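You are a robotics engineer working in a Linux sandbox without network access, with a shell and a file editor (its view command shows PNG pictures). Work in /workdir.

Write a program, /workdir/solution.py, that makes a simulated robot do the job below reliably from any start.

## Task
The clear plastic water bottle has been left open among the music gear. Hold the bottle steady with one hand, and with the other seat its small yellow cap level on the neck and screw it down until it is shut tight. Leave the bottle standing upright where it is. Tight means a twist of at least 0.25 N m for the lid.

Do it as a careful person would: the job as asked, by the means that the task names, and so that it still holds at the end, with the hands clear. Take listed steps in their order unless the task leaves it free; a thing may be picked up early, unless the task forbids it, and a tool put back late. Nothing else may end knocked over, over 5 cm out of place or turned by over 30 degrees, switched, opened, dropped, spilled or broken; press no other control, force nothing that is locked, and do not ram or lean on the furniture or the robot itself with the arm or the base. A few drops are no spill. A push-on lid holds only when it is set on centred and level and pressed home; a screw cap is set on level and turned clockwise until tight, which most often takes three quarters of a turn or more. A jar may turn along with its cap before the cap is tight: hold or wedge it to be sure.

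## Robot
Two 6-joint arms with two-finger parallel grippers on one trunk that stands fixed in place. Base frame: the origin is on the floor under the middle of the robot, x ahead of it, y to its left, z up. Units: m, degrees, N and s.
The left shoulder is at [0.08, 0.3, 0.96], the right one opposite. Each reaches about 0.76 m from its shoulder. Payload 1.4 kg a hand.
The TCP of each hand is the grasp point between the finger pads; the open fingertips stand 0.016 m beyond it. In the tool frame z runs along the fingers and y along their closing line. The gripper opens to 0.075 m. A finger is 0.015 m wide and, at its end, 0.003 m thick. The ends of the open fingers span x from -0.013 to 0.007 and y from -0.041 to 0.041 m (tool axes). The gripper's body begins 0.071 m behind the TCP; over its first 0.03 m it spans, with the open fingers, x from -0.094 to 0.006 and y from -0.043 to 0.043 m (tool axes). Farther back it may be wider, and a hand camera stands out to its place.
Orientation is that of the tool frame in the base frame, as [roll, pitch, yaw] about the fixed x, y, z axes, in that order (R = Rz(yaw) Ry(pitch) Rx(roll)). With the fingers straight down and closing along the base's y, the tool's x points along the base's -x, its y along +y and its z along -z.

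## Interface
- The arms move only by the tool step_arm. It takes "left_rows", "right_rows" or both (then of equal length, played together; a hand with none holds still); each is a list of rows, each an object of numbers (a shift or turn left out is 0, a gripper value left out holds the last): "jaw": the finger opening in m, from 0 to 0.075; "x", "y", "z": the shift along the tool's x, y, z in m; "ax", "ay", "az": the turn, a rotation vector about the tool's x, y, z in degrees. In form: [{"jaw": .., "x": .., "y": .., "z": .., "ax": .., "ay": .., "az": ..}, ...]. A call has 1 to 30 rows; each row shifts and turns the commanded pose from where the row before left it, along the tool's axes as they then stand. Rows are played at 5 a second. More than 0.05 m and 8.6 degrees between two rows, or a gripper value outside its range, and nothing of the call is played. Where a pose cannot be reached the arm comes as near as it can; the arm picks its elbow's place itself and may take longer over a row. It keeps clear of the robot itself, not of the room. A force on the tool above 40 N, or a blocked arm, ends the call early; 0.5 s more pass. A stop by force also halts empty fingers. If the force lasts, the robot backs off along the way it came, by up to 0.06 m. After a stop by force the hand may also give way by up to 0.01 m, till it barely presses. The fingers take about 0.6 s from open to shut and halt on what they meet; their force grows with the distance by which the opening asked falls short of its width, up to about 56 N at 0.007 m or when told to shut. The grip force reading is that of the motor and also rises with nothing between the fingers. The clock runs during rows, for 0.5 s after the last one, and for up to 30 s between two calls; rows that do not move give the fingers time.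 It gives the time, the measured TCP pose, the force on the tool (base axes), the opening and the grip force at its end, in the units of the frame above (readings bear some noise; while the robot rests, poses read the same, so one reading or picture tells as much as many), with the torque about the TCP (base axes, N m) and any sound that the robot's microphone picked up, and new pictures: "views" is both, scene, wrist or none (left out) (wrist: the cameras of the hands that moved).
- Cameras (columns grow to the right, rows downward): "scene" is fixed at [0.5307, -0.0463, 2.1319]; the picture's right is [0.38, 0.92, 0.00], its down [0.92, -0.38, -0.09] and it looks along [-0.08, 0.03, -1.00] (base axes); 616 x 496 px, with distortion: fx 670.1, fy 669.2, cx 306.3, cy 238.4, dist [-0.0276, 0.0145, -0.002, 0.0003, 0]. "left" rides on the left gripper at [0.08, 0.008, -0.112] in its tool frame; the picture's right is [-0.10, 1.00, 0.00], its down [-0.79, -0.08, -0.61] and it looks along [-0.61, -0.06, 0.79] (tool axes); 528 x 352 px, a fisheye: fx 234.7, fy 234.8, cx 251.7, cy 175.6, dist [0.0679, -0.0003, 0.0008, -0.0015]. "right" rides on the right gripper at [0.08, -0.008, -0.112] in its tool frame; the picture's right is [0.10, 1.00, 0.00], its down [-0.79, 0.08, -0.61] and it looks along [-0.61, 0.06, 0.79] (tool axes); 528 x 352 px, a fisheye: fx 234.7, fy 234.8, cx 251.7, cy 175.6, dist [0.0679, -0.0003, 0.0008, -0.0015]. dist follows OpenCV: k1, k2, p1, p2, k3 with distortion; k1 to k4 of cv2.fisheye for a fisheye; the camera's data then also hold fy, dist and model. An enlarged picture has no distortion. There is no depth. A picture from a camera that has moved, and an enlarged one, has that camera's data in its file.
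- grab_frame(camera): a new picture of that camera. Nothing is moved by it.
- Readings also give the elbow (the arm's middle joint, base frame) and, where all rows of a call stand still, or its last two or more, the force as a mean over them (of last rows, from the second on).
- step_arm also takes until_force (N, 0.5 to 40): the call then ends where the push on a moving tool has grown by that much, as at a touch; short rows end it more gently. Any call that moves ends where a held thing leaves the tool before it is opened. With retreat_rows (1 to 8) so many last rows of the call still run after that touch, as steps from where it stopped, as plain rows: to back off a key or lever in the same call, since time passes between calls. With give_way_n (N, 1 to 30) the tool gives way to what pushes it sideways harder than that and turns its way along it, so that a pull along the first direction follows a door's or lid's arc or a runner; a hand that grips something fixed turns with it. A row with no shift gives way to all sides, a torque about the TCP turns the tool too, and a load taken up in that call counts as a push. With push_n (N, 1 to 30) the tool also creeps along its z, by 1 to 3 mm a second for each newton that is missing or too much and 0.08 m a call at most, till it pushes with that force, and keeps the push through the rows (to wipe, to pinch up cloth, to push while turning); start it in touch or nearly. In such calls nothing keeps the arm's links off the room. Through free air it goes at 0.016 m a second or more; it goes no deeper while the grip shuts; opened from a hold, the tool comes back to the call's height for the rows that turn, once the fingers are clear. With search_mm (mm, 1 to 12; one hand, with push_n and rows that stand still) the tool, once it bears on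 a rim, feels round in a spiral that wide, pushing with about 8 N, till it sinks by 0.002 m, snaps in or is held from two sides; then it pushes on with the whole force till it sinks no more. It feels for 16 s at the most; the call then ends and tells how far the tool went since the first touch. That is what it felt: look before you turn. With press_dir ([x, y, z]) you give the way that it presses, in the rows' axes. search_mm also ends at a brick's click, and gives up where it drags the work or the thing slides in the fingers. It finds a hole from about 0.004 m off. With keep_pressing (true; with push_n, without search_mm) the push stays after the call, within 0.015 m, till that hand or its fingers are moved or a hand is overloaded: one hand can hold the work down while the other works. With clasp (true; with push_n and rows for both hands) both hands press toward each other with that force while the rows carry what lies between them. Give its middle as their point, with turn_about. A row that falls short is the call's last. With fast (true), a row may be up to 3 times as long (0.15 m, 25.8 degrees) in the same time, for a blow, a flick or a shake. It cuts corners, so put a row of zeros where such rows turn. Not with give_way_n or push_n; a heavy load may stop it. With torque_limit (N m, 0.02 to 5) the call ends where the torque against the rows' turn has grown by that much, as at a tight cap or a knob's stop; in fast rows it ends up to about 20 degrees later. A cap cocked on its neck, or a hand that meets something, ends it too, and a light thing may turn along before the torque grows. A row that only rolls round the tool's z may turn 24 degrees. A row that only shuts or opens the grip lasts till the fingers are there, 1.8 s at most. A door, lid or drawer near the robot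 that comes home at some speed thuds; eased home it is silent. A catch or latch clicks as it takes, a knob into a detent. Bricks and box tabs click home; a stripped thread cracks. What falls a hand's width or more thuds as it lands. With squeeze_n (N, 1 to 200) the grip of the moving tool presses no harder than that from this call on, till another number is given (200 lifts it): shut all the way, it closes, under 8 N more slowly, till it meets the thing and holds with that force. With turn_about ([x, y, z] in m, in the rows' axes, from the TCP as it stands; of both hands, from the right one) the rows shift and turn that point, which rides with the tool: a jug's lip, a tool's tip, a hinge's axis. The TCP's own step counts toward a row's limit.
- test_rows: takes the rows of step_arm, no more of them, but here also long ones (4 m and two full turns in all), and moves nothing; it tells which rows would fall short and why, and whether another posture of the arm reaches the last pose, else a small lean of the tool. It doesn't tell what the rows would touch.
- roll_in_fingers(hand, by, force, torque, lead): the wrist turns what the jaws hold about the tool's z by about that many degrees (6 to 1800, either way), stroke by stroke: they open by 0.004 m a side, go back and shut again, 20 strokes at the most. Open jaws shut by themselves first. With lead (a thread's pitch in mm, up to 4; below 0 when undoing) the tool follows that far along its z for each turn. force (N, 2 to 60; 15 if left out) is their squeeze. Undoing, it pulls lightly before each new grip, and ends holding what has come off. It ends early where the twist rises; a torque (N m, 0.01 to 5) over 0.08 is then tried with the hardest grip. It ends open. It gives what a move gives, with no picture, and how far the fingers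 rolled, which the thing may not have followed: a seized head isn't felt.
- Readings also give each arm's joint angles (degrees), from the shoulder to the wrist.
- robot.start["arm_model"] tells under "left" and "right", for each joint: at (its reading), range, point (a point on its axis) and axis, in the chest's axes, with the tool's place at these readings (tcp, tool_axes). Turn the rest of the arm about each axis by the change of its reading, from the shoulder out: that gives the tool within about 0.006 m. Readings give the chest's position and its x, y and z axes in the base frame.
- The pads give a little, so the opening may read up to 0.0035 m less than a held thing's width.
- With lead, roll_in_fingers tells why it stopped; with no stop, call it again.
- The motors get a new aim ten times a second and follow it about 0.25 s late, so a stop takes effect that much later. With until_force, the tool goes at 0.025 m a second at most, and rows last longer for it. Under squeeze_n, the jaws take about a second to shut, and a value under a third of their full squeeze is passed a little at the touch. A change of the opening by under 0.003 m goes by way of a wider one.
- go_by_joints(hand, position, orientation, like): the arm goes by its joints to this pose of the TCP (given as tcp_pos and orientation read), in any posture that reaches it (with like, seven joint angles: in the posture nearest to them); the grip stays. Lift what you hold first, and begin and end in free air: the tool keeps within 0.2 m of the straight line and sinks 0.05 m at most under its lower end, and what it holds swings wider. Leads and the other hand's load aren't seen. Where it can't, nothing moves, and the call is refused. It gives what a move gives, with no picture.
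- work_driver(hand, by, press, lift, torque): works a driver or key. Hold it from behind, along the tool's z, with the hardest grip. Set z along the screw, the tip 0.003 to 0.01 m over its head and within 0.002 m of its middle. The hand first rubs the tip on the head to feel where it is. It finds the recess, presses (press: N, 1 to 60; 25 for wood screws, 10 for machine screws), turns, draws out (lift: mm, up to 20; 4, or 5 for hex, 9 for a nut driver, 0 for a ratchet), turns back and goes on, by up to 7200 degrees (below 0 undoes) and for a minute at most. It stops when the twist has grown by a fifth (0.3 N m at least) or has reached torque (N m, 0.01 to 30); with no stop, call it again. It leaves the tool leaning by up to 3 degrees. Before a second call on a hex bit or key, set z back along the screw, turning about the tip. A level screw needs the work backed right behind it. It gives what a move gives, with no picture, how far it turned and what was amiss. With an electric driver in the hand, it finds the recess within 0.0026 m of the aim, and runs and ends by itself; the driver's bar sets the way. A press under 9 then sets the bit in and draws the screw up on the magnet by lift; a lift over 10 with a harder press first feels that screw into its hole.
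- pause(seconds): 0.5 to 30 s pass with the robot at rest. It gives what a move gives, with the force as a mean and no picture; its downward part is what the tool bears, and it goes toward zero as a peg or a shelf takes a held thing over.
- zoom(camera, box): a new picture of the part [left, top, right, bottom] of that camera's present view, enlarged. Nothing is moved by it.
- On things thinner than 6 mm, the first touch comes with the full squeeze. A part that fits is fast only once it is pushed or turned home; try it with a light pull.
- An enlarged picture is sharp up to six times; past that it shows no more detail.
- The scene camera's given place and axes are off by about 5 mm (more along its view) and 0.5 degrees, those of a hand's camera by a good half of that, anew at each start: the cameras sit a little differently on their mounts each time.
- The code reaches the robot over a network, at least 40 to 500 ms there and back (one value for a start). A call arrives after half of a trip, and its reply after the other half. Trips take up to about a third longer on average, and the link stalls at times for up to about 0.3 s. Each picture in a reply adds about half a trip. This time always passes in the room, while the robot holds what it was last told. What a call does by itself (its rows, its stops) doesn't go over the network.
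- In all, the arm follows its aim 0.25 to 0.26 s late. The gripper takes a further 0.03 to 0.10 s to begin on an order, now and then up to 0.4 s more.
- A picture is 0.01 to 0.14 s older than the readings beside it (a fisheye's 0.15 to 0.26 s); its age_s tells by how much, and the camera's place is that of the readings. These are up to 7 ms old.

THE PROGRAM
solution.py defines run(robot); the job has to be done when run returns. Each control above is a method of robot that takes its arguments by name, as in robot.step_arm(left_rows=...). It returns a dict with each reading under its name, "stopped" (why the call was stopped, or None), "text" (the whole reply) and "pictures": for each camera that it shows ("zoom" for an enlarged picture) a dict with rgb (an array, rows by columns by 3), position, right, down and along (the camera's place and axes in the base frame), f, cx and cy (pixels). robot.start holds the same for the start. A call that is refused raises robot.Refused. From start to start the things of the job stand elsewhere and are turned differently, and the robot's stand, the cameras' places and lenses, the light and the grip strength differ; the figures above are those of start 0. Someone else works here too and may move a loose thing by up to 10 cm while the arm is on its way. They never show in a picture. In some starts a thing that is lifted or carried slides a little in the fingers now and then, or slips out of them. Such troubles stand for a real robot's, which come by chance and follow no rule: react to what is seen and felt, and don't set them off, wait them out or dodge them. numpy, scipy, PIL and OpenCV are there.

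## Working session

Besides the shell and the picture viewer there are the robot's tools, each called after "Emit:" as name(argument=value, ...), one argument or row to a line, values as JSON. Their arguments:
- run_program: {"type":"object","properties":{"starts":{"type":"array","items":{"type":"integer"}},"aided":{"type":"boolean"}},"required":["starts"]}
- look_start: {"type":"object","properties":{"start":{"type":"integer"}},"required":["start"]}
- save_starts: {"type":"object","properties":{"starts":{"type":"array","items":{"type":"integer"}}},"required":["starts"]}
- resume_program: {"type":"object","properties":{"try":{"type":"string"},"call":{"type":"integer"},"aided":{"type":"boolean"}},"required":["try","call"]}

Start 0 reads:
clock: 0.0
left_tcp_pos: [0.3993, 0.3005, 0.8855]
left_orientation: [-179.6, 0.6, -180.0]
left_contact_force: [0.2, -0.1, -0.9]
left_torque: [-0.04, -0.01, -0.04]
left_finger_gap: 0.0749
left_finger_force: 0.1
left_joint angles: [-0.3, 26.6, 0.0, 93.2, 59.5, 89.5, -0.3]
left_elbow: [0.1979, 0.3009, 1.196]
right_tcp_pos: [0.3984, -0.2997, 0.8843]
right_orientation: [-179.6, 0.3, -179.4]
right_contact_force: [-0.5, 0.6, 1.4]
right_torque: [-0.03, -0.02, 0.0]
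right_finger_gap: 0.0749
right_finger_force: 0.0
right_joint angles: [0.3, 26.8, 0.0, 93.2, 59.7, 90.4, -0.3]
right_elbow: [0.199, -0.2991, 1.196]
chest position: [0.0001, -0.0001, 0.9601]
chest axes: [[1.0, 0.0, 0.0], [0.0, 1.0, 0.0], [0.0, 0.0, 1.0]]
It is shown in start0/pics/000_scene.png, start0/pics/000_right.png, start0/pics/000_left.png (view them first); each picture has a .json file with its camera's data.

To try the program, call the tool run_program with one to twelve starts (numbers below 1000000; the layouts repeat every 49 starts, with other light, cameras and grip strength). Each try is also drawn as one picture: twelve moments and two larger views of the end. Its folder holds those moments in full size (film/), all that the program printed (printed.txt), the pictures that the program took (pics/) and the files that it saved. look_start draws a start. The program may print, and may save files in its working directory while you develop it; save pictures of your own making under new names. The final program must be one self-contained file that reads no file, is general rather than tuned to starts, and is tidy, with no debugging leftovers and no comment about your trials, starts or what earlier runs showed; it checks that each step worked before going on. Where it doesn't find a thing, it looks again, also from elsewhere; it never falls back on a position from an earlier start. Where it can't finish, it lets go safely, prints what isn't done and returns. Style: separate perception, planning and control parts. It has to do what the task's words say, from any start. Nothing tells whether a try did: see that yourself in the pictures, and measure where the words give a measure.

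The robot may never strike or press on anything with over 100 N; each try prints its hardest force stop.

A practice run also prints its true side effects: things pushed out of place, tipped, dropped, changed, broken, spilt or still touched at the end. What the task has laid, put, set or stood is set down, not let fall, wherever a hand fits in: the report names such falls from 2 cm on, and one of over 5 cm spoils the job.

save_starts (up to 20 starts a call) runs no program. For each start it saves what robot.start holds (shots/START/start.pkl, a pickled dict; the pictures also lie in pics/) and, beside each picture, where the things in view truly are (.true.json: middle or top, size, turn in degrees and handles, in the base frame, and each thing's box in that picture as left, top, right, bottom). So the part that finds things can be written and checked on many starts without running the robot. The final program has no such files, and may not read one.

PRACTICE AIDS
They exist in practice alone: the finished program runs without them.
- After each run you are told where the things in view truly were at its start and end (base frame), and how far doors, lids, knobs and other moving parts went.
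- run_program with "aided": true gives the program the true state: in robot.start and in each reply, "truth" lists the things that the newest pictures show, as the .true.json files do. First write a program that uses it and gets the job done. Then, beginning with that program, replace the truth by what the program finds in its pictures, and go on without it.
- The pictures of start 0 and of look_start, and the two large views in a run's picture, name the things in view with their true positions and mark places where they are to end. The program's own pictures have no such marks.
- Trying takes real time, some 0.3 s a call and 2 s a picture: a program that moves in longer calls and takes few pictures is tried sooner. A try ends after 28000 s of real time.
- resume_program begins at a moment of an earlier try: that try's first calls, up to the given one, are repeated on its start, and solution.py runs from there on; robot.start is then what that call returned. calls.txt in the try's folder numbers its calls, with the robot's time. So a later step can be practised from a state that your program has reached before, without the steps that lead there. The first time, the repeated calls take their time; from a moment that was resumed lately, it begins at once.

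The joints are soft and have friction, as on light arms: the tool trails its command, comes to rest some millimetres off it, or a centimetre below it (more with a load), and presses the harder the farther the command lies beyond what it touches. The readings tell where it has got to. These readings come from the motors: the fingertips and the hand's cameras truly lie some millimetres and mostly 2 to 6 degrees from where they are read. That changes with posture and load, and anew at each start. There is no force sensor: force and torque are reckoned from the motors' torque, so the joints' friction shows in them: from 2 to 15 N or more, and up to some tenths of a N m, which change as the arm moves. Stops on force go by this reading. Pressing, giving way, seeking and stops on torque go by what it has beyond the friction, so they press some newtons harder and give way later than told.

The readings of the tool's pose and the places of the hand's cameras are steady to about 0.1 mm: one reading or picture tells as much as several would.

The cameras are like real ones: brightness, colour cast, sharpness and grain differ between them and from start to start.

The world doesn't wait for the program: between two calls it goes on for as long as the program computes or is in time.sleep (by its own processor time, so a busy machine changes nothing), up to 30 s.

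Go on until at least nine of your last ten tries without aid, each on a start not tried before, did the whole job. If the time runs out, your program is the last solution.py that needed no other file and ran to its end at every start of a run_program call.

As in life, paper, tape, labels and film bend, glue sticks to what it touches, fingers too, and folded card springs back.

```bash
cd /workdir; ls -laR . | head -50; cat start0/pics/*.json; nproc; free -g; python3 -c "import cv2, scipy, numpy; print(cv2.__version__, scipy.__version__, numpy.__version__)"; pip list 2>/dev/null
```

```text
.:
total 16
drwxr-xr-x  4 agent agent 4096 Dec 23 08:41 .
drwxr-xr-x 22 root  root  4096 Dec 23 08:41 ..
drwxr-xr-x  2 agent agent 4096 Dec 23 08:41 pics
drwxr-xr-x  3 agent agent 4096 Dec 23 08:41 start0

./pics:
total 8
drwxr-xr-x 2 agent agent 4096 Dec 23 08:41 .
drwxr-xr-x 4 agent agent 4096 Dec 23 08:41 ..

./start0:
total 12
drwxr-xr-x 3 agent agent 4096 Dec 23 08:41 .
drwxr-xr-x 4 agent agent 4096 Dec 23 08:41 ..
drwxr-xr-x 2 agent agent 4096 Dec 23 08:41 pics

./start0/pics:
total 944
drwxr-xr-x 2 agent agent   4096 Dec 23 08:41 .
drwxr-xr-x 3 agent agent   4096 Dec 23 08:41 ..
-rw-r--r-- 1 agent agent    276 Jan  1  1970 000_left.json
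-rw-r--r-- 1 agent agent 268939 Jan  1  1970 000_left.png
-rw-r--r-- 1 agent agent    277 Jan  1  1970 000_right.json
-rw-r--r-- 1 agent agent 243185 Jan  1  1970 000_right.png
-rw-r--r-- 1 agent agent    276 Jan  1  1970 000_scene.json
-rw-r--r-- 1 agent agent 426371 Jan  1  1970 000_scene.png
{"position": [0.3181, 0.3091, 0.9953], "right": [0.0975, 0.9952, -0.0054], "down": [0.7803, -0.073, 0.6211], "along": [0.6177, -0.0647, -0.7837], "f": 234.7, "cx": 251.7, "cy": 175.6, "fy": 234.8, "dist": [0.0679, -0.0003, 0.0008, -0.0015], "model": "fisheye", "age_s": 0.195}{"position": [0.3191, -0.3082, 0.9957], "right": [-0.1069, 0.9942, -0.0058], "down": [0.7834, 0.0877, 0.6153], "along": [0.6123, 0.0613, -0.7883], "f": 234.7, "cx": 251.7, "cy": 175.6, "fy": 234.8, "dist": [0.0679, -0.0003, 0.0008, -0.0015], "model": "fisheye", "age_s": 0.171}{"position": [0.5307, -0.0463, 2.1319], "right": [0.3839, 0.9234, 0.0], "down": [0.9198, -0.3824, -0.0879], "along": [-0.0811, 0.0337, -0.9961], "f": 670.1, "cx": 306.3, "cy": 238.4, "fy": 669.2, "dist": [-0.0276, 0.0145, -0.002, 0.0003, 0], "model": "radial", "age_s": 0.037}2
               total        used        free      shared  buff/cache   available
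Mem:               3           0           3           0           0           3
Swap:              0           0           0
4.12.0 1.16.1 2.3.5
```

View /workdir/start0/pics/000_scene.png

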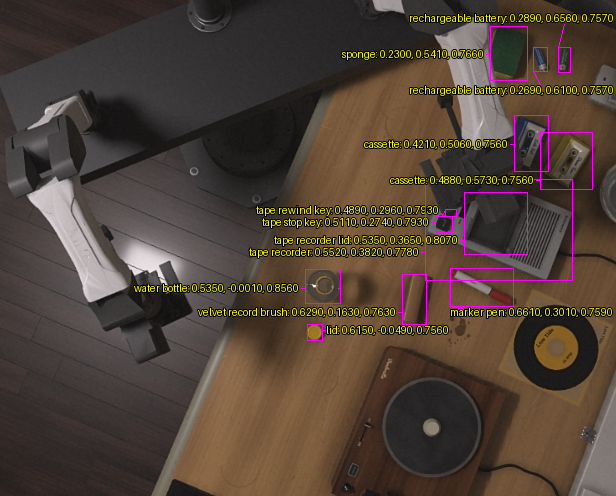

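View /workdir/start0/pics/000_right.png

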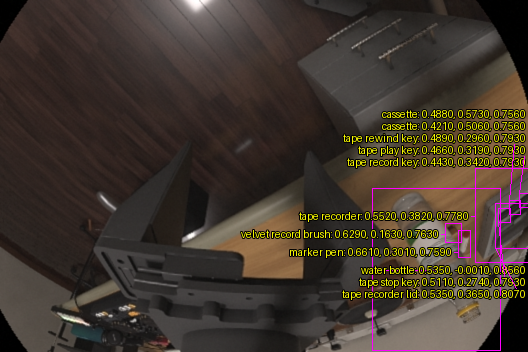

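View /workdir/start0/pics/000_left.png

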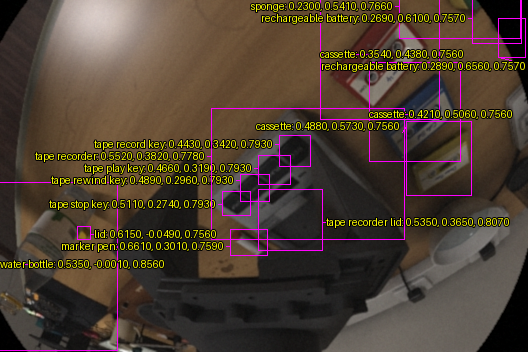

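Emit:
save_starts(
  starts=[0,1,2,3,4,5,6,7,8,9,10,11,12,13,14,15,16,17,18,19],
)

```text
shots/0: start.pkl, pics/000_scene.true.json, pics/000_right.true.json, pics/000_left.true.json
shots/1: start.pkl, pics/000_scene.true.json, pics/000_right.true.json, pics/000_left.true.json
shots/2: start.pkl, pics/000_scene.true.json, pics/000_right.true.json, pics/000_left.true.json
shots/3: start.pkl, pics/000_scene.true.json, pics/000_right.true.json, pics/000_left.true.json
shots/4: start.pkl, pics/000_scene.true.json, pics/000_right.true.json, pics/000_left.true.json
shots/5: start.pkl, pics/000_scene.true.json, pics/000_right.true.json, pics/000_left.true.json
shots/6: start.pkl, pics/000_scene.true.json, pics/000_right.true.json, pics/000_left.true.json
shots/7: start.pkl, pics/000_scene.true.json, pics/000_right.true.json, pics/000_left.true.json
shots/8: start.pkl, pics/000_scene.true.json, pics/000_right.true.json, pics/000_left.true.json
shots/9: start.pkl, pics/000_scene.true.json, pics/000_right.true.json, pics/000_left.true.json
shots/10: start.pkl, pics/000_scene.true.json, pics/000_right.true.json, pics/000_left.true.json
shots/11: start.pkl, pics/000_scene.true.json, pics/000_right.true.json, pics/000_left.true.json
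shots/12: start.pkl, pics/000_scene.true.json, pics/000_right.true.json, pics/000_left.true.json
shots/13: start.pkl, pics/000_scene.true.json, pics/000_right.true.json, pics/000_left.true.json
shots/14: start.pkl, pics/000_scene.true.json, pics/000_right.true.json, pics/000_left.true.json
shots/15: start.pkl, pics/000_scene.true.json, pics/000_right.true.json, pics/000_left.true.json
shots/16: start.pkl, pics/000_scene.true.json, pics/000_right.true.json, pics/000_left.true.json
shots/17: start.pkl, pics/000_scene.true.json, pics/000_right.true.json, pics/000_left.true.json
shots/18: start.pkl, pics/000_scene.true.json, pics/000_right.true.json, pics/000_left.true.json
shots/19: start.pkl, pics/000_scene.true.json, pics/000_right.true.json, pics/000_left.true.json
```

Emit:
look_start(
  start=1,
)

```text
clock: 0.0
left_tcp_pos: [0.3962, 0.3015, 0.8858]
left_orientation: [-179.9, -0.1, -179.8]
left_contact_force: [-0.1, -0.3, 0.7]
left_torque: [0.01, 0.03, -0.01]
left_finger_gap: 0.0749
left_finger_force: 0.0
left_joint angles: [-0.3, 26.6, 0.0, 93.2, 60.2, 89.9, -0.2]
left_elbow: [0.198, 0.3008, 1.196]
right_tcp_pos: [0.3981, -0.3032, 0.8846]
right_orientation: [-179.6, 0.2, 180.0]
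right_contact_force: [0.3, -0.4, 0.2]
right_torque: [0.0, 0.01, 0.01]
right_finger_gap: 0.0749
right_finger_force: 0.1
right_joint angles: [-0.3, 26.8, 0.0, 93.2, 59.7, 90.4, -0.3]
right_elbow: [0.199, -0.3008, 1.196]
chest position: [-0.0002, -0.0001, 0.9599]
chest axes: [[1.0, 0.0, 0.0], [0.0, 1.0, 0.0], [0.0, 0.0, 1.0]]
pictures: runs/002_start1/pics/000_scene.png, runs/002_start1/pics/000_right.png, runs/002_start1/pics/000_left.png
```

Emit:
save_starts(
  starts=[20,21,22,23,24,25,26,27,28,29,30,31,32,33,34,35,36,37,38,39],
)

```text
shots/20: start.pkl, pics/000_scene.true.json, pics/000_right.true.json, pics/000_left.true.json
shots/21: start.pkl, pics/000_scene.true.json, pics/000_right.true.json, pics/000_left.true.json
shots/22: start.pkl, pics/000_scene.true.json, pics/000_right.true.json, pics/000_left.true.json
shots/23: start.pkl, pics/000_scene.true.json, pics/000_right.true.json, pics/000_left.true.json
shots/24: start.pkl, pics/000_scene.true.json, pics/000_right.true.json, pics/000_left.true.json
shots/25: start.pkl, pics/000_scene.true.json, pics/000_right.true.json, pics/000_left.true.json
shots/26: start.pkl, pics/000_scene.true.json, pics/000_right.true.json, pics/000_left.true.json
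shots/27: start.pkl, pics/000_scene.true.json, pics/000_right.true.json, pics/000_left.true.json
shots/28: start.pkl, pics/000_scene.true.json, pics/000_right.true.json, pics/000_left.true.json
shots/29: start.pkl, pics/000_scene.true.json, pics/000_right.true.json, pics/000_left.true.json
shots/30: start.pkl, pics/000_scene.true.json, pics/000_right.true.json, pics/000_left.true.json
shots/31: start.pkl, pics/000_scene.true.json, pics/000_right.true.json, pics/000_left.true.json
shots/32: start.pkl, pics/000_scene.true.json, pics/000_right.true.json, pics/000_left.true.json
shots/33: start.pkl, pics/000_scene.true.json, pics/000_right.true.json, pics/000_left.true.json
shots/34: start.pkl, pics/000_scene.true.json, pics/000_right.true.json, pics/000_left.true.json
shots/35: start.pkl, pics/000_scene.true.json, pics/000_right.true.json, pics/000_left.true.json
shots/36: start.pkl, pics/000_scene.true.json, pics/000_right.true.json, pics/000_left.true.json
shots/37: start.pkl, pics/000_scene.true.json, pics/000_right.true.json, pics/000_left.true.json
shots/38: start.pkl, pics/000_scene.true.json, pics/000_right.true.json, pics/000_left.true.json
shots/39: start.pkl, pics/000_scene.true.json, pics/000_right.true.json, pics/000_left.true.json
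```

```bash
cd /workdir; ls shots/0 shots/0/pics; cat shots/0/pics/000_scene.true.json; python3 -c "
import pickle
d=pickle.load(open('shots/0/start.pkl','rb'))
for k,v in d.items():
    if k=='pictures':
        for c,p in v.items(): print(c,{a:(b if a!='rgb' else b.shape) for a,b in p.items()})
    else: print(k,':',v)
"
```

```text
shots/0:
pics
start.pkl

shots/0/pics:
000_left.json
000_left.png
000_left.true.json
000_right.json
000_right.png
000_right.true.json
000_scene.json
000_scene.png
000_scene.true.json
{"time_s": 0.0, "things": [{"name": "water bottle", "centre": [0.535, -0.001, 0.856], "size": [0.064, 0.064, 0.213], "yaw": 54.0, "tilt": 0, "foot_top_z": [0.75, 0.963], "box": [305, 269, 340, 303]}, {"name": "tape record key", "centre": [0.443, 0.342, 0.793], "handles": [[0.443, 0.342, 0.796]], "moves": "slides", "axis": [0.0, 0.0, -1.0], "now": -0.0, "shut_open": [0.0, 0.002]}, {"name": "tape play key", "centre": [0.466, 0.319, 0.793], "handles": [[0.466, 0.319, 0.796]], "moves": "slides", "axis": [0.0, 0.0, -1.0], "now": -0.0, "shut_open": [0.0, 0.002]}, {"name": "tape rewind key", "centre": [0.489, 0.296, 0.793], "handles": [[0.489, 0.296, 0.796]], "moves": "slides", "axis": [0.0, 0.0, -1.0], "now": -0.0, "shut_open": [0.0, 0.002], "box": [445, 209, 456, 216]}, {"name": "tape stop key", "centre": [0.511, 0.274, 0.793], "handles": [[0.511, 0.274, 0.796]], "moves": "slides", "axis": [0.0, 0.0, -1.0], "now": -0.0, "shut_open": [0.0, 0.002], "box": [435, 216, 452, 232]}, {"name": "tape recorder lid", "centre": [0.535, 0.365, 0.807], "handles": [[0.505, 0.335, 0.807]], "moves": "turns", "axis": [-0.71, 0.71, 0.0], "pivot": [0.571, 0.402, 0.808], "now": -0.0, "shut_open": [0.0, 100.0], "box": [464, 192, 527, 254]}, {"name": "cassette", "centre": [0.354, 0.438,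 0.756], "size": [0.1, 0.064, 0.012], "yaw": -37.0, "tilt": 0, "foot_top_z": [0.75, 0.762]}, {"name": "tape recorder", "centre": [0.552, 0.382, 0.778], "size": [0.148, 0.258, 0.056], "yaw": -45.0, "tilt": 0, "foot_top_z": [0.75, 0.806], "box": [425, 179, 572, 280]}, {"name": "cassette", "centre": [0.421, 0.506, 0.756], "size": [0.1, 0.064, 0.012], "yaw": -46.0, "tilt": 0, "foot_top_z": [0.75, 0.762], "box": [514, 115, 548, 171]}, {"name": "marker pen", "centre": [0.661, 0.301, 0.759], "size": [0.135, 0.02, 0.018], "yaw": 40.0, "tilt": 0, "foot_top_z": [0.75, 0.768], "box": [450, 268, 513, 306]}, {"name": "velvet record brush", "centre": [0.629, 0.163, 0.763], "size": [0.1, 0.03, 0.027], "yaw": -35.0, "tilt": 0, "foot_top_z": [0.75, 0.777], "box": [402, 274, 426, 324]}, {"name": "cassette", "centre": [0.488, 0.573, 0.756], "size": [0.1, 0.064, 0.012], "yaw": -55.0, "tilt": 0, "foot_top_z": [0.75, 0.762], "box": [540, 132, 592, 189]}, {"name": "sponge", "centre": [0.23, 0.541, 0.766], "corners": [[0.283, 0.535, 0.753], [0.215, 0.593, 0.753], [0.176, 0.547, 0.767], [0.245, 0.489, 0.779]], "top_z": 0.782, "box": [490, 26, 527, 80]}, {"name": "lid", "centre": [0.615, -0.049, 0.756], "size": [0.032, 0.032, 0.013], "yaw": -45.0, "tilt": 0, "foot_top_z": [0.75, 0.763], "box": [307, 324, 322, 340]}, {"name": "rechargeable battery", "centre": [0.269, 0.61, 0.757], "size": [0.05, 0.015, 0.015], "yaw": -5.0, "tilt": 15, "foot_top_z": [0.748, 0.766], "box": [533, 47, 547, 71]}, {"name": "rechargeable battery", "centre": [0.289, 0.656, 0.757], "size": [0.05, 0.015, 0.015], "yaw": -35.0, "tilt": 15, "foot_top_z": [0.748, 0.766], "box": [558, 47, 570, 72]}]}stopped : None
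text : clock: 0.0
left_tcp_pos: [0.3993, 0.3005, 0.8855]
left_orientation: [-179.6, 0.6, -180.0]
left_contact_force: [0.2, -0.1, -0.9]
left_torque: [-0.04, -0.01, -0.04]
left_finger_gap: 0.0749
left_finger_force: 0.1
left_joint angles: [-0.3, 26.6, 0.0, 93.2, 59.5, 89.5, -0.3]
left_elbow: [0.1979, 0.3009, 1.196]
right_tcp_pos: [0.3984, -0.2997, 0.8843]
right_orientation: [-179.6, 0.3, -179.4]
right_contact_force: [-0.5, 0.6, 1.4]
right_torque: [-0.03, -0.02, 0.0]
right_finger_gap: 0.0749
right_finger_force: 0.0
right_joint angles: [0.3, 26.8, 0.0, 93.2, 59.7, 90.4, -0.3]
right_elbow: [0.199, -0.2991, 1.196]
chest position: [0.0001, -0.0001, 0.9601]
chest axes: [[1.0, 0.0, 0.0], [0.0, 1.0, 0.0], [0.0, 0.0, 1.0]]
clock : 0.0
left_tcp_pos : [0.3993, 0.3005, 0.8855]
left_orientation : [-179.6, 0.6, -180.0]
left_contact_force : [0.2, -0.1, -0.9]
left_torque : [-0.04, -0.01, -0.04]
left_finger_gap : 0.0749
left_finger_force : 0.1
left_joint angles : [-0.3, 26.6, 0.0, 93.2, 59.5, 89.5, -0.3]
left_elbow : [0.1979, 0.3009, 1.196]
right_tcp_pos : [0.3984, -0.2997, 0.8843]
right_orientation : [-179.6, 0.3, -179.4]
right_contact_force : [-0.5, 0.6, 1.4]
right_torque : [-0.03, -0.02, 0.0]
right_finger_gap : 0.0749
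right_finger_force : 0.0
right_joint angles : [0.3, 26.8, 0.0, 93.2, 59.7, 90.4, -0.3]
right_elbow : [0.199, -0.2991, 1.196]
chest position : [0.0001, -0.0001, 0.9601]
chest axes : [[1.0, 0.0, 0.0], [0.0, 1.0, 0.0], [0.0, 0.0, 1.0]]
scene {'position': array([ 0.5307, -0.0463,  2.1319]), 'right': array([0.3839, 0.9234, 0.    ]), 'down': array([ 0.9198, -0.3824, -0.0879]), 'along': array([-0.0811,  0.0337, -0.9961]), 'f': 670.1, 'cx': 306.3, 'cy': 238.4, 'fy': 669.2, 'dist': array([-0.0276,  0.0145, -0.002 ,  0.0003,  0.    ]), 'model': 'radial', 'age_s': 0.037, 'rgb': (496, 616, 3)}
right {'position': array([ 0.3191, -0.3082,  0.9957]), 'right': array([-0.1069,  0.9942, -0.0058]), 'down': array([0.7834, 0.0877, 0.6153]), 'along': array([ 0.6123,  0.0613, -0.7883]), 'f': 234.7, 'cx': 251.7, 'cy': 175.6, 'fy': 234.8, 'dist': array([ 0.0679, -0.0003,  0.0008, -0.0015]), 'model': 'fisheye', 'age_s': 0.171, 'rgb': (352, 528, 3)}
left {'position': array([0.3181, 0.3091, 0.9953]), 'right': array([ 0.0975,  0.9952, -0.0054]), 'down': array([ 0.7803, -0.073 ,  0.6211]), 'along': array([ 0.6177, -0.0647, -0.7837]), 'f': 234.7, 'cx': 251.7, 'cy': 175.6, 'fy': 234.8, 'dist': array([ 0.0679, -0.0003,  0.0008, -0.0015]), 'model': 'fisheye', 'age_s': 0.195, 'rgb': (352, 528, 3)}
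arm_model : {'left': {'at': [-0.26, 26.65, 0.0, 93.18, 59.54, 89.55, -0.25], 'range': [[-148.0, 173.0], [-88.0, 118.0], [0.0, 0.0], [2.0, 175.0], [-88.0, 88.0], [2.0, 178.0], [-118.0, 118.0]], 'point': [[0.06, 0.3, -0.0409], [0.08, 0.3001, 0.0], [0.08, 0.3001, 0.0], [0.1984, 0.3006, 0.236], [0.4408, 0.3017, 0.1661], [0.4811, 0.3019, 0.0926], [0.442, 0.3015, 0.0569]], 'axis': [[0.0, 0.0, -1.0], [-0.0046, 1.0, 0.0], [0.0, 0.0, 0.0], [-0.0046, 1.0, 0.0], [-0.0046, 1.0, 0.0], [0.9999, 0.0046, 0.0111], [-0.0111, 0.0078, 0.9999]], 'slides': [False, False, False, False, False, False, False], 'tcp': [0.3994, 0.3005, -0.0746], 'tool_axes': [[-0.9999, -0.0002, -0.0111], [-0.0001, 1.0, -0.0078], [0.0111, -0.0078, -0.9999]]}, 'right': {'at': [0.3, 26.82, 0.0, 93.25, 59.67, 90.39, -0.26], 'range': [[-148.0, 173.0], [-88.0, 118.0], [0.0, 0.0], [2.0, 175.0], [-88.0, 88.0], [2.0, 178.0], [-118.0, 118.0]], 'point': [[0.06, -0.3, -0.0409], [0.08, -0.2999, 0.0], [0.08, -0.2999, 0.0], [0.1991, -0.2993, 0.2356], [0.4412, -0.298, 0.1648], [0.481, -0.2978, 0.091], [0.4417, -0.2983, 0.0555]], 'axis': [[0.0, 0.0, 1.0], [-0.0052, 1.0, 0.0], [0.0, 0.0, 0.0], [-0.0052, 1.0, 0.0], [-0.0052, 1.0, 0.0], [-1.0, -0.0052, -0.0047], [0.0047, -0.0067, -1.0]], 'slides': [False, False, False, False, False, False, False], 'tcp': [0.3983, -0.2996, -0.0757], 'tool_axes': [[-0.9999, -0.0097, -0.0047], [-0.0097, 0.9999, -0.0068], [0.0047, -0.0067, -1.0]]}}
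```

Emit:
save_starts(
  starts=[40,41,42,43,44,45,46,47,48,49,50,51,52,53,54,55,56,57,58,59],
)

```text
shots/40: start.pkl, pics/000_scene.true.json, pics/000_right.true.json, pics/000_left.true.json
shots/41: start.pkl, pics/000_scene.true.json, pics/000_right.true.json, pics/000_left.true.json
shots/42: start.pkl, pics/000_scene.true.json, pics/000_right.true.json, pics/000_left.true.json
shots/43: start.pkl, pics/000_scene.true.json, pics/000_right.true.json, pics/000_left.true.json
shots/44: start.pkl, pics/000_scene.true.json, pics/000_right.true.json, pics/000_left.true.json
shots/45: start.pkl, pics/000_scene.true.json, pics/000_right.true.json, pics/000_left.true.json
shots/46: start.pkl, pics/000_scene.true.json, pics/000_right.true.json, pics/000_left.true.json
shots/47: start.pkl, pics/000_scene.true.json, pics/000_right.true.json, pics/000_left.true.json
shots/48: start.pkl, pics/000_scene.true.json, pics/000_right.true.json, pics/000_left.true.json
shots/49: start.pkl, pics/000_scene.true.json, pics/000_right.true.json, pics/000_left.true.json
shots/50: start.pkl, pics/000_scene.true.json, pics/000_right.true.json, pics/000_left.true.json
shots/51: start.pkl, pics/000_scene.true.json, pics/000_right.true.json, pics/000_left.true.json
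shots/52: start.pkl, pics/000_scene.true.json, pics/000_right.true.json, pics/000_left.true.json
shots/53: start.pkl, pics/000_scene.true.json, pics/000_right.true.json, pics/000_left.true.json
shots/54: start.pkl, pics/000_scene.true.json, pics/000_right.true.json, pics/000_left.true.json
shots/55: start.pkl, pics/000_scene.true.json, pics/000_right.true.json, pics/000_left.true.json
shots/56: start.pkl, pics/000_scene.true.json, pics/000_right.true.json, pics/000_left.true.json
shots/57: start.pkl, pics/000_scene.true.json, pics/000_right.true.json, pics/000_left.true.json
shots/58: start.pkl, pics/000_scene.true.json, pics/000_right.true.json, pics/000_left.true.json
shots/59: start.pkl, pics/000_scene.true.json, pics/000_right.true.json, pics/000_left.true.json
```

```bash
cd /workdir; mkdir -p dev; cat > dev/summ.py <<'E'
import pickle, json, numpy as np, glob
for s in range(60):
    try: d=pickle.load(open(f'shots/{s}/start.pkl','rb'))
    except: continue
    T={}
    for c in ['scene','left','right']:
        for t in json.load(open(f'shots/{s}/pics/000_{c}.true.json'))['things']:
            if t['name'] in('water bottle','lid'):
                if t['name'] not in T or c=='scene': T[t['name']]=t; T[t['name']]['cam']=c
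    b=T.get('water bottle'); l=T.get('lid')
    p=d['pictures']['scene']
    print(s, 'B',b and (b['centre'],b['size'],b['foot_top_z'],'box' in b),'L',l and (l['centre'],l['size'],l['tilt'],'box' in l),'cam',p['position'],p['along'],p['f'],p['rgb'].shape)
E
python3 dev/summ.py
```

```text
0 B ([0.535, -0.001, 0.856], [0.064, 0.064, 0.213], [0.75, 0.963], True) L ([0.615, -0.049, 0.756], [0.032, 0.032, 0.013], 0, True) cam [ 0.5307 -0.0463  2.1319] [-0.0811  0.0337 -0.9961] 670.1 (496, 616, 3)
1 B ([0.486, 0.093, 0.856], [0.064, 0.064, 0.213], [0.75, 0.963], True) L ([0.651, -0.014, 0.756], [0.032, 0.032, 0.013], 0, True) cam [0.5042 0.0525 1.7838] [-0.1036 -0.04   -0.9938] 670.1 (496, 616, 3)
2 B ([0.535, -0.028, 0.856], [0.064, 0.064, 0.213], [0.75, 0.963], True) L ([0.686, 0.021, 0.756], [0.032, 0.032, 0.013], 0, True) cam [ 0.5206 -0.0058  1.8019] [-0.0671  0.0069 -0.9977] 670.1 (496, 616, 3)
3 B ([0.507, 0.019, 0.856], [0.064, 0.064, 0.213], [0.75, 0.963], True) L ([0.686, -0.049, 0.756], [0.032, 0.032, 0.013], 0, True) cam [ 0.0284 -0.0016  1.4931] [ 0.5777 -0.0121 -0.8161] 259.5 (496, 616, 3)
4 B ([0.52, 0.045, 0.856], [0.064, 0.064, 0.213], [0.75, 0.963], True) L ([0.58, -0.014, 0.756], [0.032, 0.032, 0.013], 0, True) cam [0.1279 0.0668 1.7381] [ 0.4006 -0.0872 -0.9121] 670.1 (496, 616, 3)
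5 B ([0.589, 0.135, 0.856], [0.064, 0.064, 0.213], [0.75, 0.963], True) L ([0.651, 0.057, 0.756], [0.032, 0.032, 0.013], 0, True) cam [ 0.0349 -0.0042  1.502 ] [ 0.6664 -0.034  -0.7448] 259.2 (496, 616, 3)
6 B ([0.532, 0.054, 0.856], [0.064, 0.064, 0.213], [0.75, 0.963], True) L ([0.686, 0.021, 0.756], [0.032, 0.032, 0.013], 0, True) cam [0.0298 0.0027 1.4948] [ 0.5958  0.0212 -0.8029] 274.2 (496, 616, 3)
7 B ([0.561, -0.064, 0.856], [0.064, 0.064, 0.213], [0.75, 0.963], True) L ([0.651, -0.014, 0.756], [0.032, 0.032, 0.013], 0, True) cam [ 0.5351 -0.0483  2.1311] [-0.0594  0.0195 -0.998 ] 670.1 (496, 616, 3)
8 B ([0.597, 0.065, 0.856], [0.064, 0.064, 0.213], [0.75, 0.963], True) L ([0.686, 0.021, 0.756], [0.032, 0.032, 0.013], 0, True) cam [-1.5000e-03  9.5200e-02  2.0848e+00] [ 0.4125 -0.0935 -0.9061] 670.1 (496, 616, 3)
9 B ([0.508, -0.064, 0.856], [0.064, 0.064, 0.213], [0.75, 0.963], True) L ([0.651, -0.014, 0.756], [0.032, 0.032, 0.013], 0, True) cam [ 0.1413 -0.0353  1.7492] [ 0.3858  0.0447 -0.9215] 670.1 (496, 616, 3)
10 B ([0.528, 0.023, 0.856], [0.064, 0.064, 0.213], [0.75, 0.963], True) L ([0.651, -0.014, 0.756], [0.032, 0.032, 0.013], 0, True) cam [ 0.0941 -0.0125  1.7291] [ 0.4621  0.014  -0.8867] 670.1 (496, 616, 3)
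11 B ([0.53, 0.03, 0.856], [0.064, 0.064, 0.213], [0.75, 0.963], True) L ([0.686, -0.049, 0.756], [0.032, 0.032, 0.013], 0, True) cam [ 4.6690e-01 -1.0000e-04  1.8041e+00] [ 0.0011 -0.0132 -0.9999] 670.1 (496, 616, 3)
12 B ([0.476, 0.155, 0.856], [0.064, 0.064, 0.213], [0.75, 0.963], True) L ([0.615, 0.021, 0.756], [0.032, 0.032, 0.013], 0, True) cam [0.0157 0.0378 1.4906] [ 0.4684  0.287  -0.8356] 290.1 (496, 616, 3)
13 B ([0.494, 0.064, 0.856], [0.064, 0.064, 0.213], [0.75, 0.963], True) L ([0.686, 0.021, 0.756], [0.032, 0.032, 0.013], 0, True) cam [0.5129 0.1231 1.794 ] [-0.0848 -0.1342 -0.9873] 670.1 (496, 616, 3)
14 B ([0.454, 0.12, 0.856], [0.064, 0.064, 0.213], [0.75, 0.963], True) L ([0.615, 0.021, 0.756], [0.032, 0.032, 0.013], 0, True) cam [0.4234 0.1449 1.7798] [-0.0573 -0.2212 -0.9735] 670.1 (496, 616, 3)
15 B ([0.505, 0.03, 0.856], [0.064, 0.064, 0.213], [0.75, 0.963], True) L ([0.686, -0.049, 0.756], [0.032, 0.032, 0.013], 0, True) cam [0.2256 0.0709 1.7808] [ 0.2972 -0.1017 -0.9494] 670.1 (496, 616, 3)
16 B ([0.532, 0.054, 0.856], [0.064, 0.064, 0.213], [0.75, 0.963], True) L ([0.686, 0.021, 0.756], [0.032, 0.032, 0.013], 0, True) cam [0.5876 0.0748 1.7843] [-0.1602 -0.069  -0.9847] 670.1 (496, 616, 3)
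17 B ([0.467, 0.074, 0.856], [0.064, 0.064, 0.213], [0.75, 0.963], True) L ([0.686, 0.021, 0.756], [0.032, 0.032, 0.013], 0, True) cam [0.5226 0.1222 1.792 ] [-0.1147 -0.1286 -0.985 ] 670.1 (496, 616, 3)
18 B ([0.532, 0.096, 0.856], [0.064, 0.064, 0.213], [0.75, 0.963], True) L ([0.651, -0.014, 0.756], [0.032, 0.032, 0.013], 0, True) cam [0.5182 0.1169 1.7707] [-0.0752 -0.1072 -0.9914] 670.1 (496, 616, 3)
19 B ([0.611, 0.055, 0.856], [0.064, 0.064, 0.213], [0.75, 0.963], True) L ([0.686, 0.021, 0.756], [0.032, 0.032, 0.013], 0, True) cam [0.6343 0.051  1.7737] [-0.1733 -0.0325 -0.9843] 670.1 (496, 616, 3)
20 B ([0.582, -0.117, 0.856], [0.064, 0.064, 0.213], [0.75, 0.963], True) L ([0.651, -0.085, 0.756], [0.032, 0.032, 0.013], 0, True) cam [ 0.6393 -0.0495  2.1292] [-0.1448 -0.0352 -0.9888] 670.1 (496, 616, 3)
21 B ([0.557, 0.016, 0.856], [0.064, 0.064, 0.213], [0.75, 0.963], True) L ([0.615, -0.049, 0.756], [0.032, 0.032, 0.013], 0, True) cam [ 0.032  -0.0153  1.4997] [ 0.6339 -0.1246 -0.7633] 243.3 (496, 616, 3)
22 B ([0.509, 0.014, 0.856], [0.064, 0.064, 0.213], [0.75, 0.963], True) L ([0.615, 0.021, 0.756], [0.032, 0.032, 0.013], 0, True) cam [0.5371 0.0047 1.7783] [-0.1577  0.0133 -0.9874] 670.1 (496, 616, 3)
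23 B ([0.469, -0.095, 0.856], [0.064, 0.064, 0.213], [0.75, 0.963], True) L ([0.615, -0.049, 0.756], [0.032, 0.032, 0.013], 0, True) cam [ 0.4244 -0.1216  1.7834] [-0.0531  0.21   -0.9763] 670.1 (496, 616, 3)
24 B ([0.59, -0.136, 0.856], [0.064, 0.064, 0.213], [0.75, 0.963], True) L ([0.651, -0.085, 0.756], [0.032, 0.032, 0.013], 0, True) cam [ 0.641  -0.1842  1.7606] [-0.1904  0.1926 -0.9626] 670.1 (496, 616, 3)
25 B ([0.532, -0.01, 0.856], [0.064, 0.064, 0.213], [0.75, 0.963], True) L ([0.651, -0.085, 0.756], [0.032, 0.032, 0.013], 0, True) cam [0.0335 0.0174 1.5025] [ 0.6566  0.1433 -0.7406] 261.5 (496, 616, 3)
26 B ([0.548, -0.04, 0.856], [0.064, 0.064, 0.213], [0.75, 0.963], True) L ([0.686, 0.021, 0.756], [0.032, 0.032, 0.013], 0, True) cam [0.1357 0.0669 1.7634] [ 0.419  -0.0937 -0.9031] 670.1 (496, 616, 3)
27 B ([0.584, 0.044, 0.856], [0.064, 0.064, 0.213], [0.75, 0.963], True) L ([0.651, -0.014, 0.756], [0.032, 0.032, 0.013], 0, True) cam [ 0.041  -0.0106  1.5138] [ 0.7588 -0.092  -0.6448] 305.0 (496, 616, 3)
28 B ([0.548, -0.001, 0.856], [0.064, 0.064, 0.213], [0.75, 0.963], True) L ([0.651, -0.014, 0.756], [0.032, 0.032, 0.013], 0, True) cam [ 0.5679 -0.0298  1.774 ] [-0.1499  0.0353 -0.9881] 670.1 (496, 616, 3)
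29 B ([0.429, -0.043, 0.856], [0.064, 0.064, 0.213], [0.75, 0.963], True) L ([0.615, -0.049, 0.756], [0.032, 0.032, 0.013], 0, True) cam [ 0.4791 -0.0869  1.7832] [-0.1305  0.0778 -0.9884] 665.0 (496, 616, 3)
30 B ([0.473, 0.083, 0.856], [0.064, 0.064, 0.213], [0.75, 0.963], True) L ([0.686, 0.021, 0.756], [0.032, 0.032, 0.013], 0, True) cam [0.0192 0.0092 1.484 ] [ 0.463  0.065 -0.884] 308.3 (496, 616, 3)
31 B ([0.506, 0.113, 0.856], [0.064, 0.064, 0.213], [0.75, 0.963], True) L ([0.651, -0.014, 0.756], [0.032, 0.032, 0.013], 0, True) cam [0.4985 0.1693 1.7633] [-0.0989 -0.2392 -0.9659] 670.1 (496, 616, 3)
32 B ([0.59, 0.129, 0.856], [0.064, 0.064, 0.213], [0.75, 0.963], True) L ([0.686, 0.021, 0.756], [0.032, 0.032, 0.013], 0, True) cam [0.5155 0.1358 1.7926] [-0.0148 -0.0924 -0.9956] 670.1 (496, 616, 3)
33 B ([0.581, 0.018, 0.856], [0.064, 0.064, 0.213], [0.75, 0.963], True) L ([0.651, 0.057, 0.756], [0.032, 0.032, 0.013], 0, True) cam [ 0.04   -0.0097  1.5115] [ 0.7425 -0.0834 -0.6646] 303.0 (496, 616, 3)
34 B ([0.479, 0.049, 0.856], [0.064, 0.064, 0.213], [0.75, 0.963], True) L ([0.686, 0.021, 0.756], [0.032, 0.032, 0.013], 0, True) cam [ 0.4837 -0.0234  1.8052] [-0.0555  0.0707 -0.996 ] 670.1 (496, 616, 3)
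35 B ([0.594, 0.059, 0.856], [0.064, 0.064, 0.213], [0.75, 0.963], True) L ([0.651, -0.014, 0.756], [0.032, 0.032, 0.013], 0, True) cam [0.439  0.5508 1.5628] [ 0.058  -0.6979 -0.7139] 670.1 (496, 616, 3)
36 B ([0.562, -0.033, 0.856], [0.064, 0.064, 0.213], [0.75, 0.963], True) L ([0.651, 0.057, 0.756], [0.032, 0.032, 0.013], 0, True) cam [ 0.0411 -0.0075  1.5133] [ 0.7585 -0.0659 -0.6483] 295.8 (496, 616, 3)
37 B ([0.579, -0.112, 0.856], [0.064, 0.064, 0.213], [0.75, 0.963], True) L ([0.651, -0.014, 0.756], [0.032, 0.032, 0.013], 0, True) cam [ 0.6083 -0.1298  1.7669] [-0.1648  0.111  -0.9801] 670.1 (496, 616, 3)
38 B ([0.503, 0.026, 0.856], [0.064, 0.064, 0.213], [0.75, 0.963], True) L ([0.615, 0.021, 0.756], [0.032, 0.032, 0.013], 0, True) cam [ 0.544  -0.016   1.7769] [-0.1711  0.0501 -0.984 ] 670.1 (496, 616, 3)
39 B ([0.561, 0.109, 0.856], [0.064, 0.064, 0.213], [0.75, 0.963], True) L ([0.686, 0.021, 0.756], [0.032, 0.032, 0.013], 0, True) cam [0.5155 0.1355 1.7891] [-0.03   -0.0951 -0.995 ] 670.1 (496, 616, 3)
40 B ([0.497, -0.046, 0.856], [0.064, 0.064, 0.213], [0.75, 0.963], True) L ([0.615, -0.049, 0.756], [0.032, 0.032, 0.013], 0, True) cam [0.0998 0.3522 1.6363] [ 0.4185 -0.5373 -0.7322] 670.1 (496, 616, 3)
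41 B ([0.545, 0.107, 0.856], [0.064, 0.064, 0.213], [0.75, 0.963], True) L ([0.686, 0.021, 0.756], [0.032, 0.032, 0.013], 0, True) cam [0.4755 0.1155 1.7988] [ 0.0018 -0.0864 -0.9963] 670.1 (496, 616, 3)
42 B ([0.431, 0.04, 0.856], [0.064, 0.064, 0.213], [0.75, 0.963], True) L ([0.615, 0.021, 0.756], [0.032, 0.032, 0.013], 0, False) cam [0.219  0.7458 1.1406] [ 0.2054 -0.9378 -0.2798] 670.1 (496, 616, 3)
43 B ([0.528, -0.064, 0.856], [0.064, 0.064, 0.213], [0.75, 0.963], True) L ([0.651, -0.014, 0.756], [0.032, 0.032, 0.013], 0, True) cam [ 0.5576 -0.0468  1.7716] [-0.1493  0.0278 -0.9884] 670.1 (496, 616, 3)
44 B ([0.459, -0.004, 0.856], [0.064, 0.064, 0.213], [0.75, 0.963], True) L ([0.651, -0.085, 0.756], [0.032, 0.032, 0.013], 0, True) cam [ 0.1767 -0.0931  1.7581] [ 0.3027  0.1153 -0.9461] 670.1 (496, 616, 3)
45 B ([0.506, 0.126, 0.856], [0.064, 0.064, 0.213], [0.75, 0.963], True) L ([0.615, 0.021, 0.756], [0.032, 0.032, 0.013], 0, True) cam [0.0155 0.0231 1.4838] [ 0.4357  0.1636 -0.8851] 267.4 (496, 616, 3)
46 B ([0.526, 0.102, 0.856], [0.064, 0.064, 0.213], [0.75, 0.963], True) L ([0.651, -0.014, 0.756], [0.032, 0.032, 0.013], 0, True) cam [0.0318 0.0135 1.4989] [ 0.6289  0.1093 -0.7698] 314.9 (496, 616, 3)
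47 B ([0.424, -0.057, 0.856], [0.064, 0.064, 0.213], [0.75, 0.963], True) L ([0.58, -0.014, 0.756], [0.032, 0.032, 0.013], 0, True) cam [ 0.1196 -0.0221  1.7433] [ 0.3278  0.0232 -0.9445] 670.1 (496, 616, 3)
48 B ([0.563, 0.037, 0.856], [0.064, 0.064, 0.213], [0.75, 0.963], True) L ([0.686, -0.049, 0.756], [0.032, 0.032, 0.013], 0, True) cam [ 0.6053 -0.0131  1.7819] [-0.1632  0.0189 -0.9864] 670.1 (496, 616, 3)
49 B ([0.535, -0.001, 0.856], [0.064, 0.064, 0.213], [0.75, 0.963], True) L ([0.615, -0.049, 0.756], [0.032, 0.032, 0.013], 0, True) cam [ 0.5676 -0.0154  1.77  ] [-0.184  -0.0091 -0.9829] 670.1 (496, 616, 3)
50 B ([0.486, 0.093, 0.856], [0.064, 0.064, 0.213], [0.75, 0.963], True) L ([0.651, -0.014, 0.756], [0.032, 0.032, 0.013], 0, True) cam [0.447  0.0334 1.7916] [-0.0255 -0.0104 -0.9996] 670.1 (496, 616, 3)
51 B ([0.535, -0.028, 0.856], [0.064, 0.064, 0.213], [0.75, 0.963], True) L ([0.686, 0.021, 0.756], [0.032, 0.032, 0.013], 0, True) cam [ 0.585  -0.0229  1.789 ] [-0.1544  0.0327 -0.9875] 670.1 (496, 616, 3)
52 B ([0.507, 0.019, 0.856], [0.064, 0.064, 0.213], [0.75, 0.963], True) L ([0.686, -0.049, 0.756], [0.032, 0.032, 0.013], 0, True) cam [0.0351 0.0016 1.5021] [ 0.6679  0.0133 -0.7442] 326.4 (496, 616, 3)
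53 B ([0.52, 0.045, 0.856], [0.064, 0.064, 0.213], [0.75, 0.963], True) L ([0.58, -0.014, 0.756], [0.032, 0.032, 0.013], 0, True) cam [0.5818 0.027  1.7672] [-0.2342 -0.0264 -0.9718] 670.1 (496, 616, 3)
54 B ([0.589, 0.135, 0.856], [0.064, 0.064, 0.213], [0.75, 0.963], True) L ([0.651, 0.057, 0.756], [0.032, 0.032, 0.013], 0, True) cam [0.0118 0.033  1.4847] [ 0.4142  0.2364 -0.8789] 248.0 (496, 616, 3)
55 B ([0.532, 0.054, 0.856], [0.064, 0.064, 0.213], [0.75, 0.963], True) L ([0.686, 0.021, 0.756], [0.032, 0.032, 0.013], 0, True) cam [0.0343 0.0039 1.501 ] [ 0.6575  0.0319 -0.7528] 272.5 (496, 616, 3)
56 B ([0.561, -0.064, 0.856], [0.064, 0.064, 0.213], [0.75, 0.963], True) L ([0.651, -0.014, 0.756], [0.032, 0.032, 0.013], 0, True) cam [ 0.5984 -0.0112  2.1234] [-0.1189 -0.0226 -0.9926] 670.1 (496, 616, 3)
57 B ([0.597, 0.065, 0.856], [0.064, 0.064, 0.213], [0.75, 0.963], True) L ([0.686, 0.021, 0.756], [0.032, 0.032, 0.013], 0, True) cam [0.6278 0.0382 1.7771] [-1.730e-01 -8.000e-04 -9.849e-01] 670.1 (496, 616, 3)
58 B ([0.508, -0.064, 0.856], [0.064, 0.064, 0.213], [0.75, 0.963], True) L ([0.651, -0.014, 0.756], [0.032, 0.032, 0.013], 0, True) cam [ 0.116  -0.0542  1.7367] [ 0.4154  0.0713 -0.9069] 670.1 (496, 616, 3)
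59 B ([0.528, 0.023, 0.856], [0.064, 0.064, 0.213], [0.75, 0.963], True) L ([0.651, -0.014, 0.756], [0.032, 0.032, 0.013], 0, True) cam [0.0295 0.0205 1.498 ] [ 0.6065  0.165  -0.7778] 285.6 (496, 616, 3)
```

```bash
cd /workdir; cat > dev/mont.py <<'E'
import pickle, json, numpy as np, sys, cv2
from PIL import Image
ss=list(map(int,sys.argv[2:]))
ims=[]
for s in ss:
    d=pickle.load(open(f'shots/{s}/start.pkl','rb'))
    im=d['pictures']['scene']['rgb'].copy()
    cv2.putText(im,str(s),(5,25),0,0.8,(0,255,0),2)
    ims.append(im)
while len(ims)%3: ims.append(np.zeros_like(ims[0]))
M=np.vstack([np.hstack(ims[i:i+3]) for i in range(0,len(ims),3)])
Image.fromarray(M).save(sys.argv[1])
E
python3 dev/mont.py dev/m1.png 1 2 3 4 5 8; python3 dev/mont.py dev/m2.png 12 21 35 40 42 47
```

```text
(no output)
```

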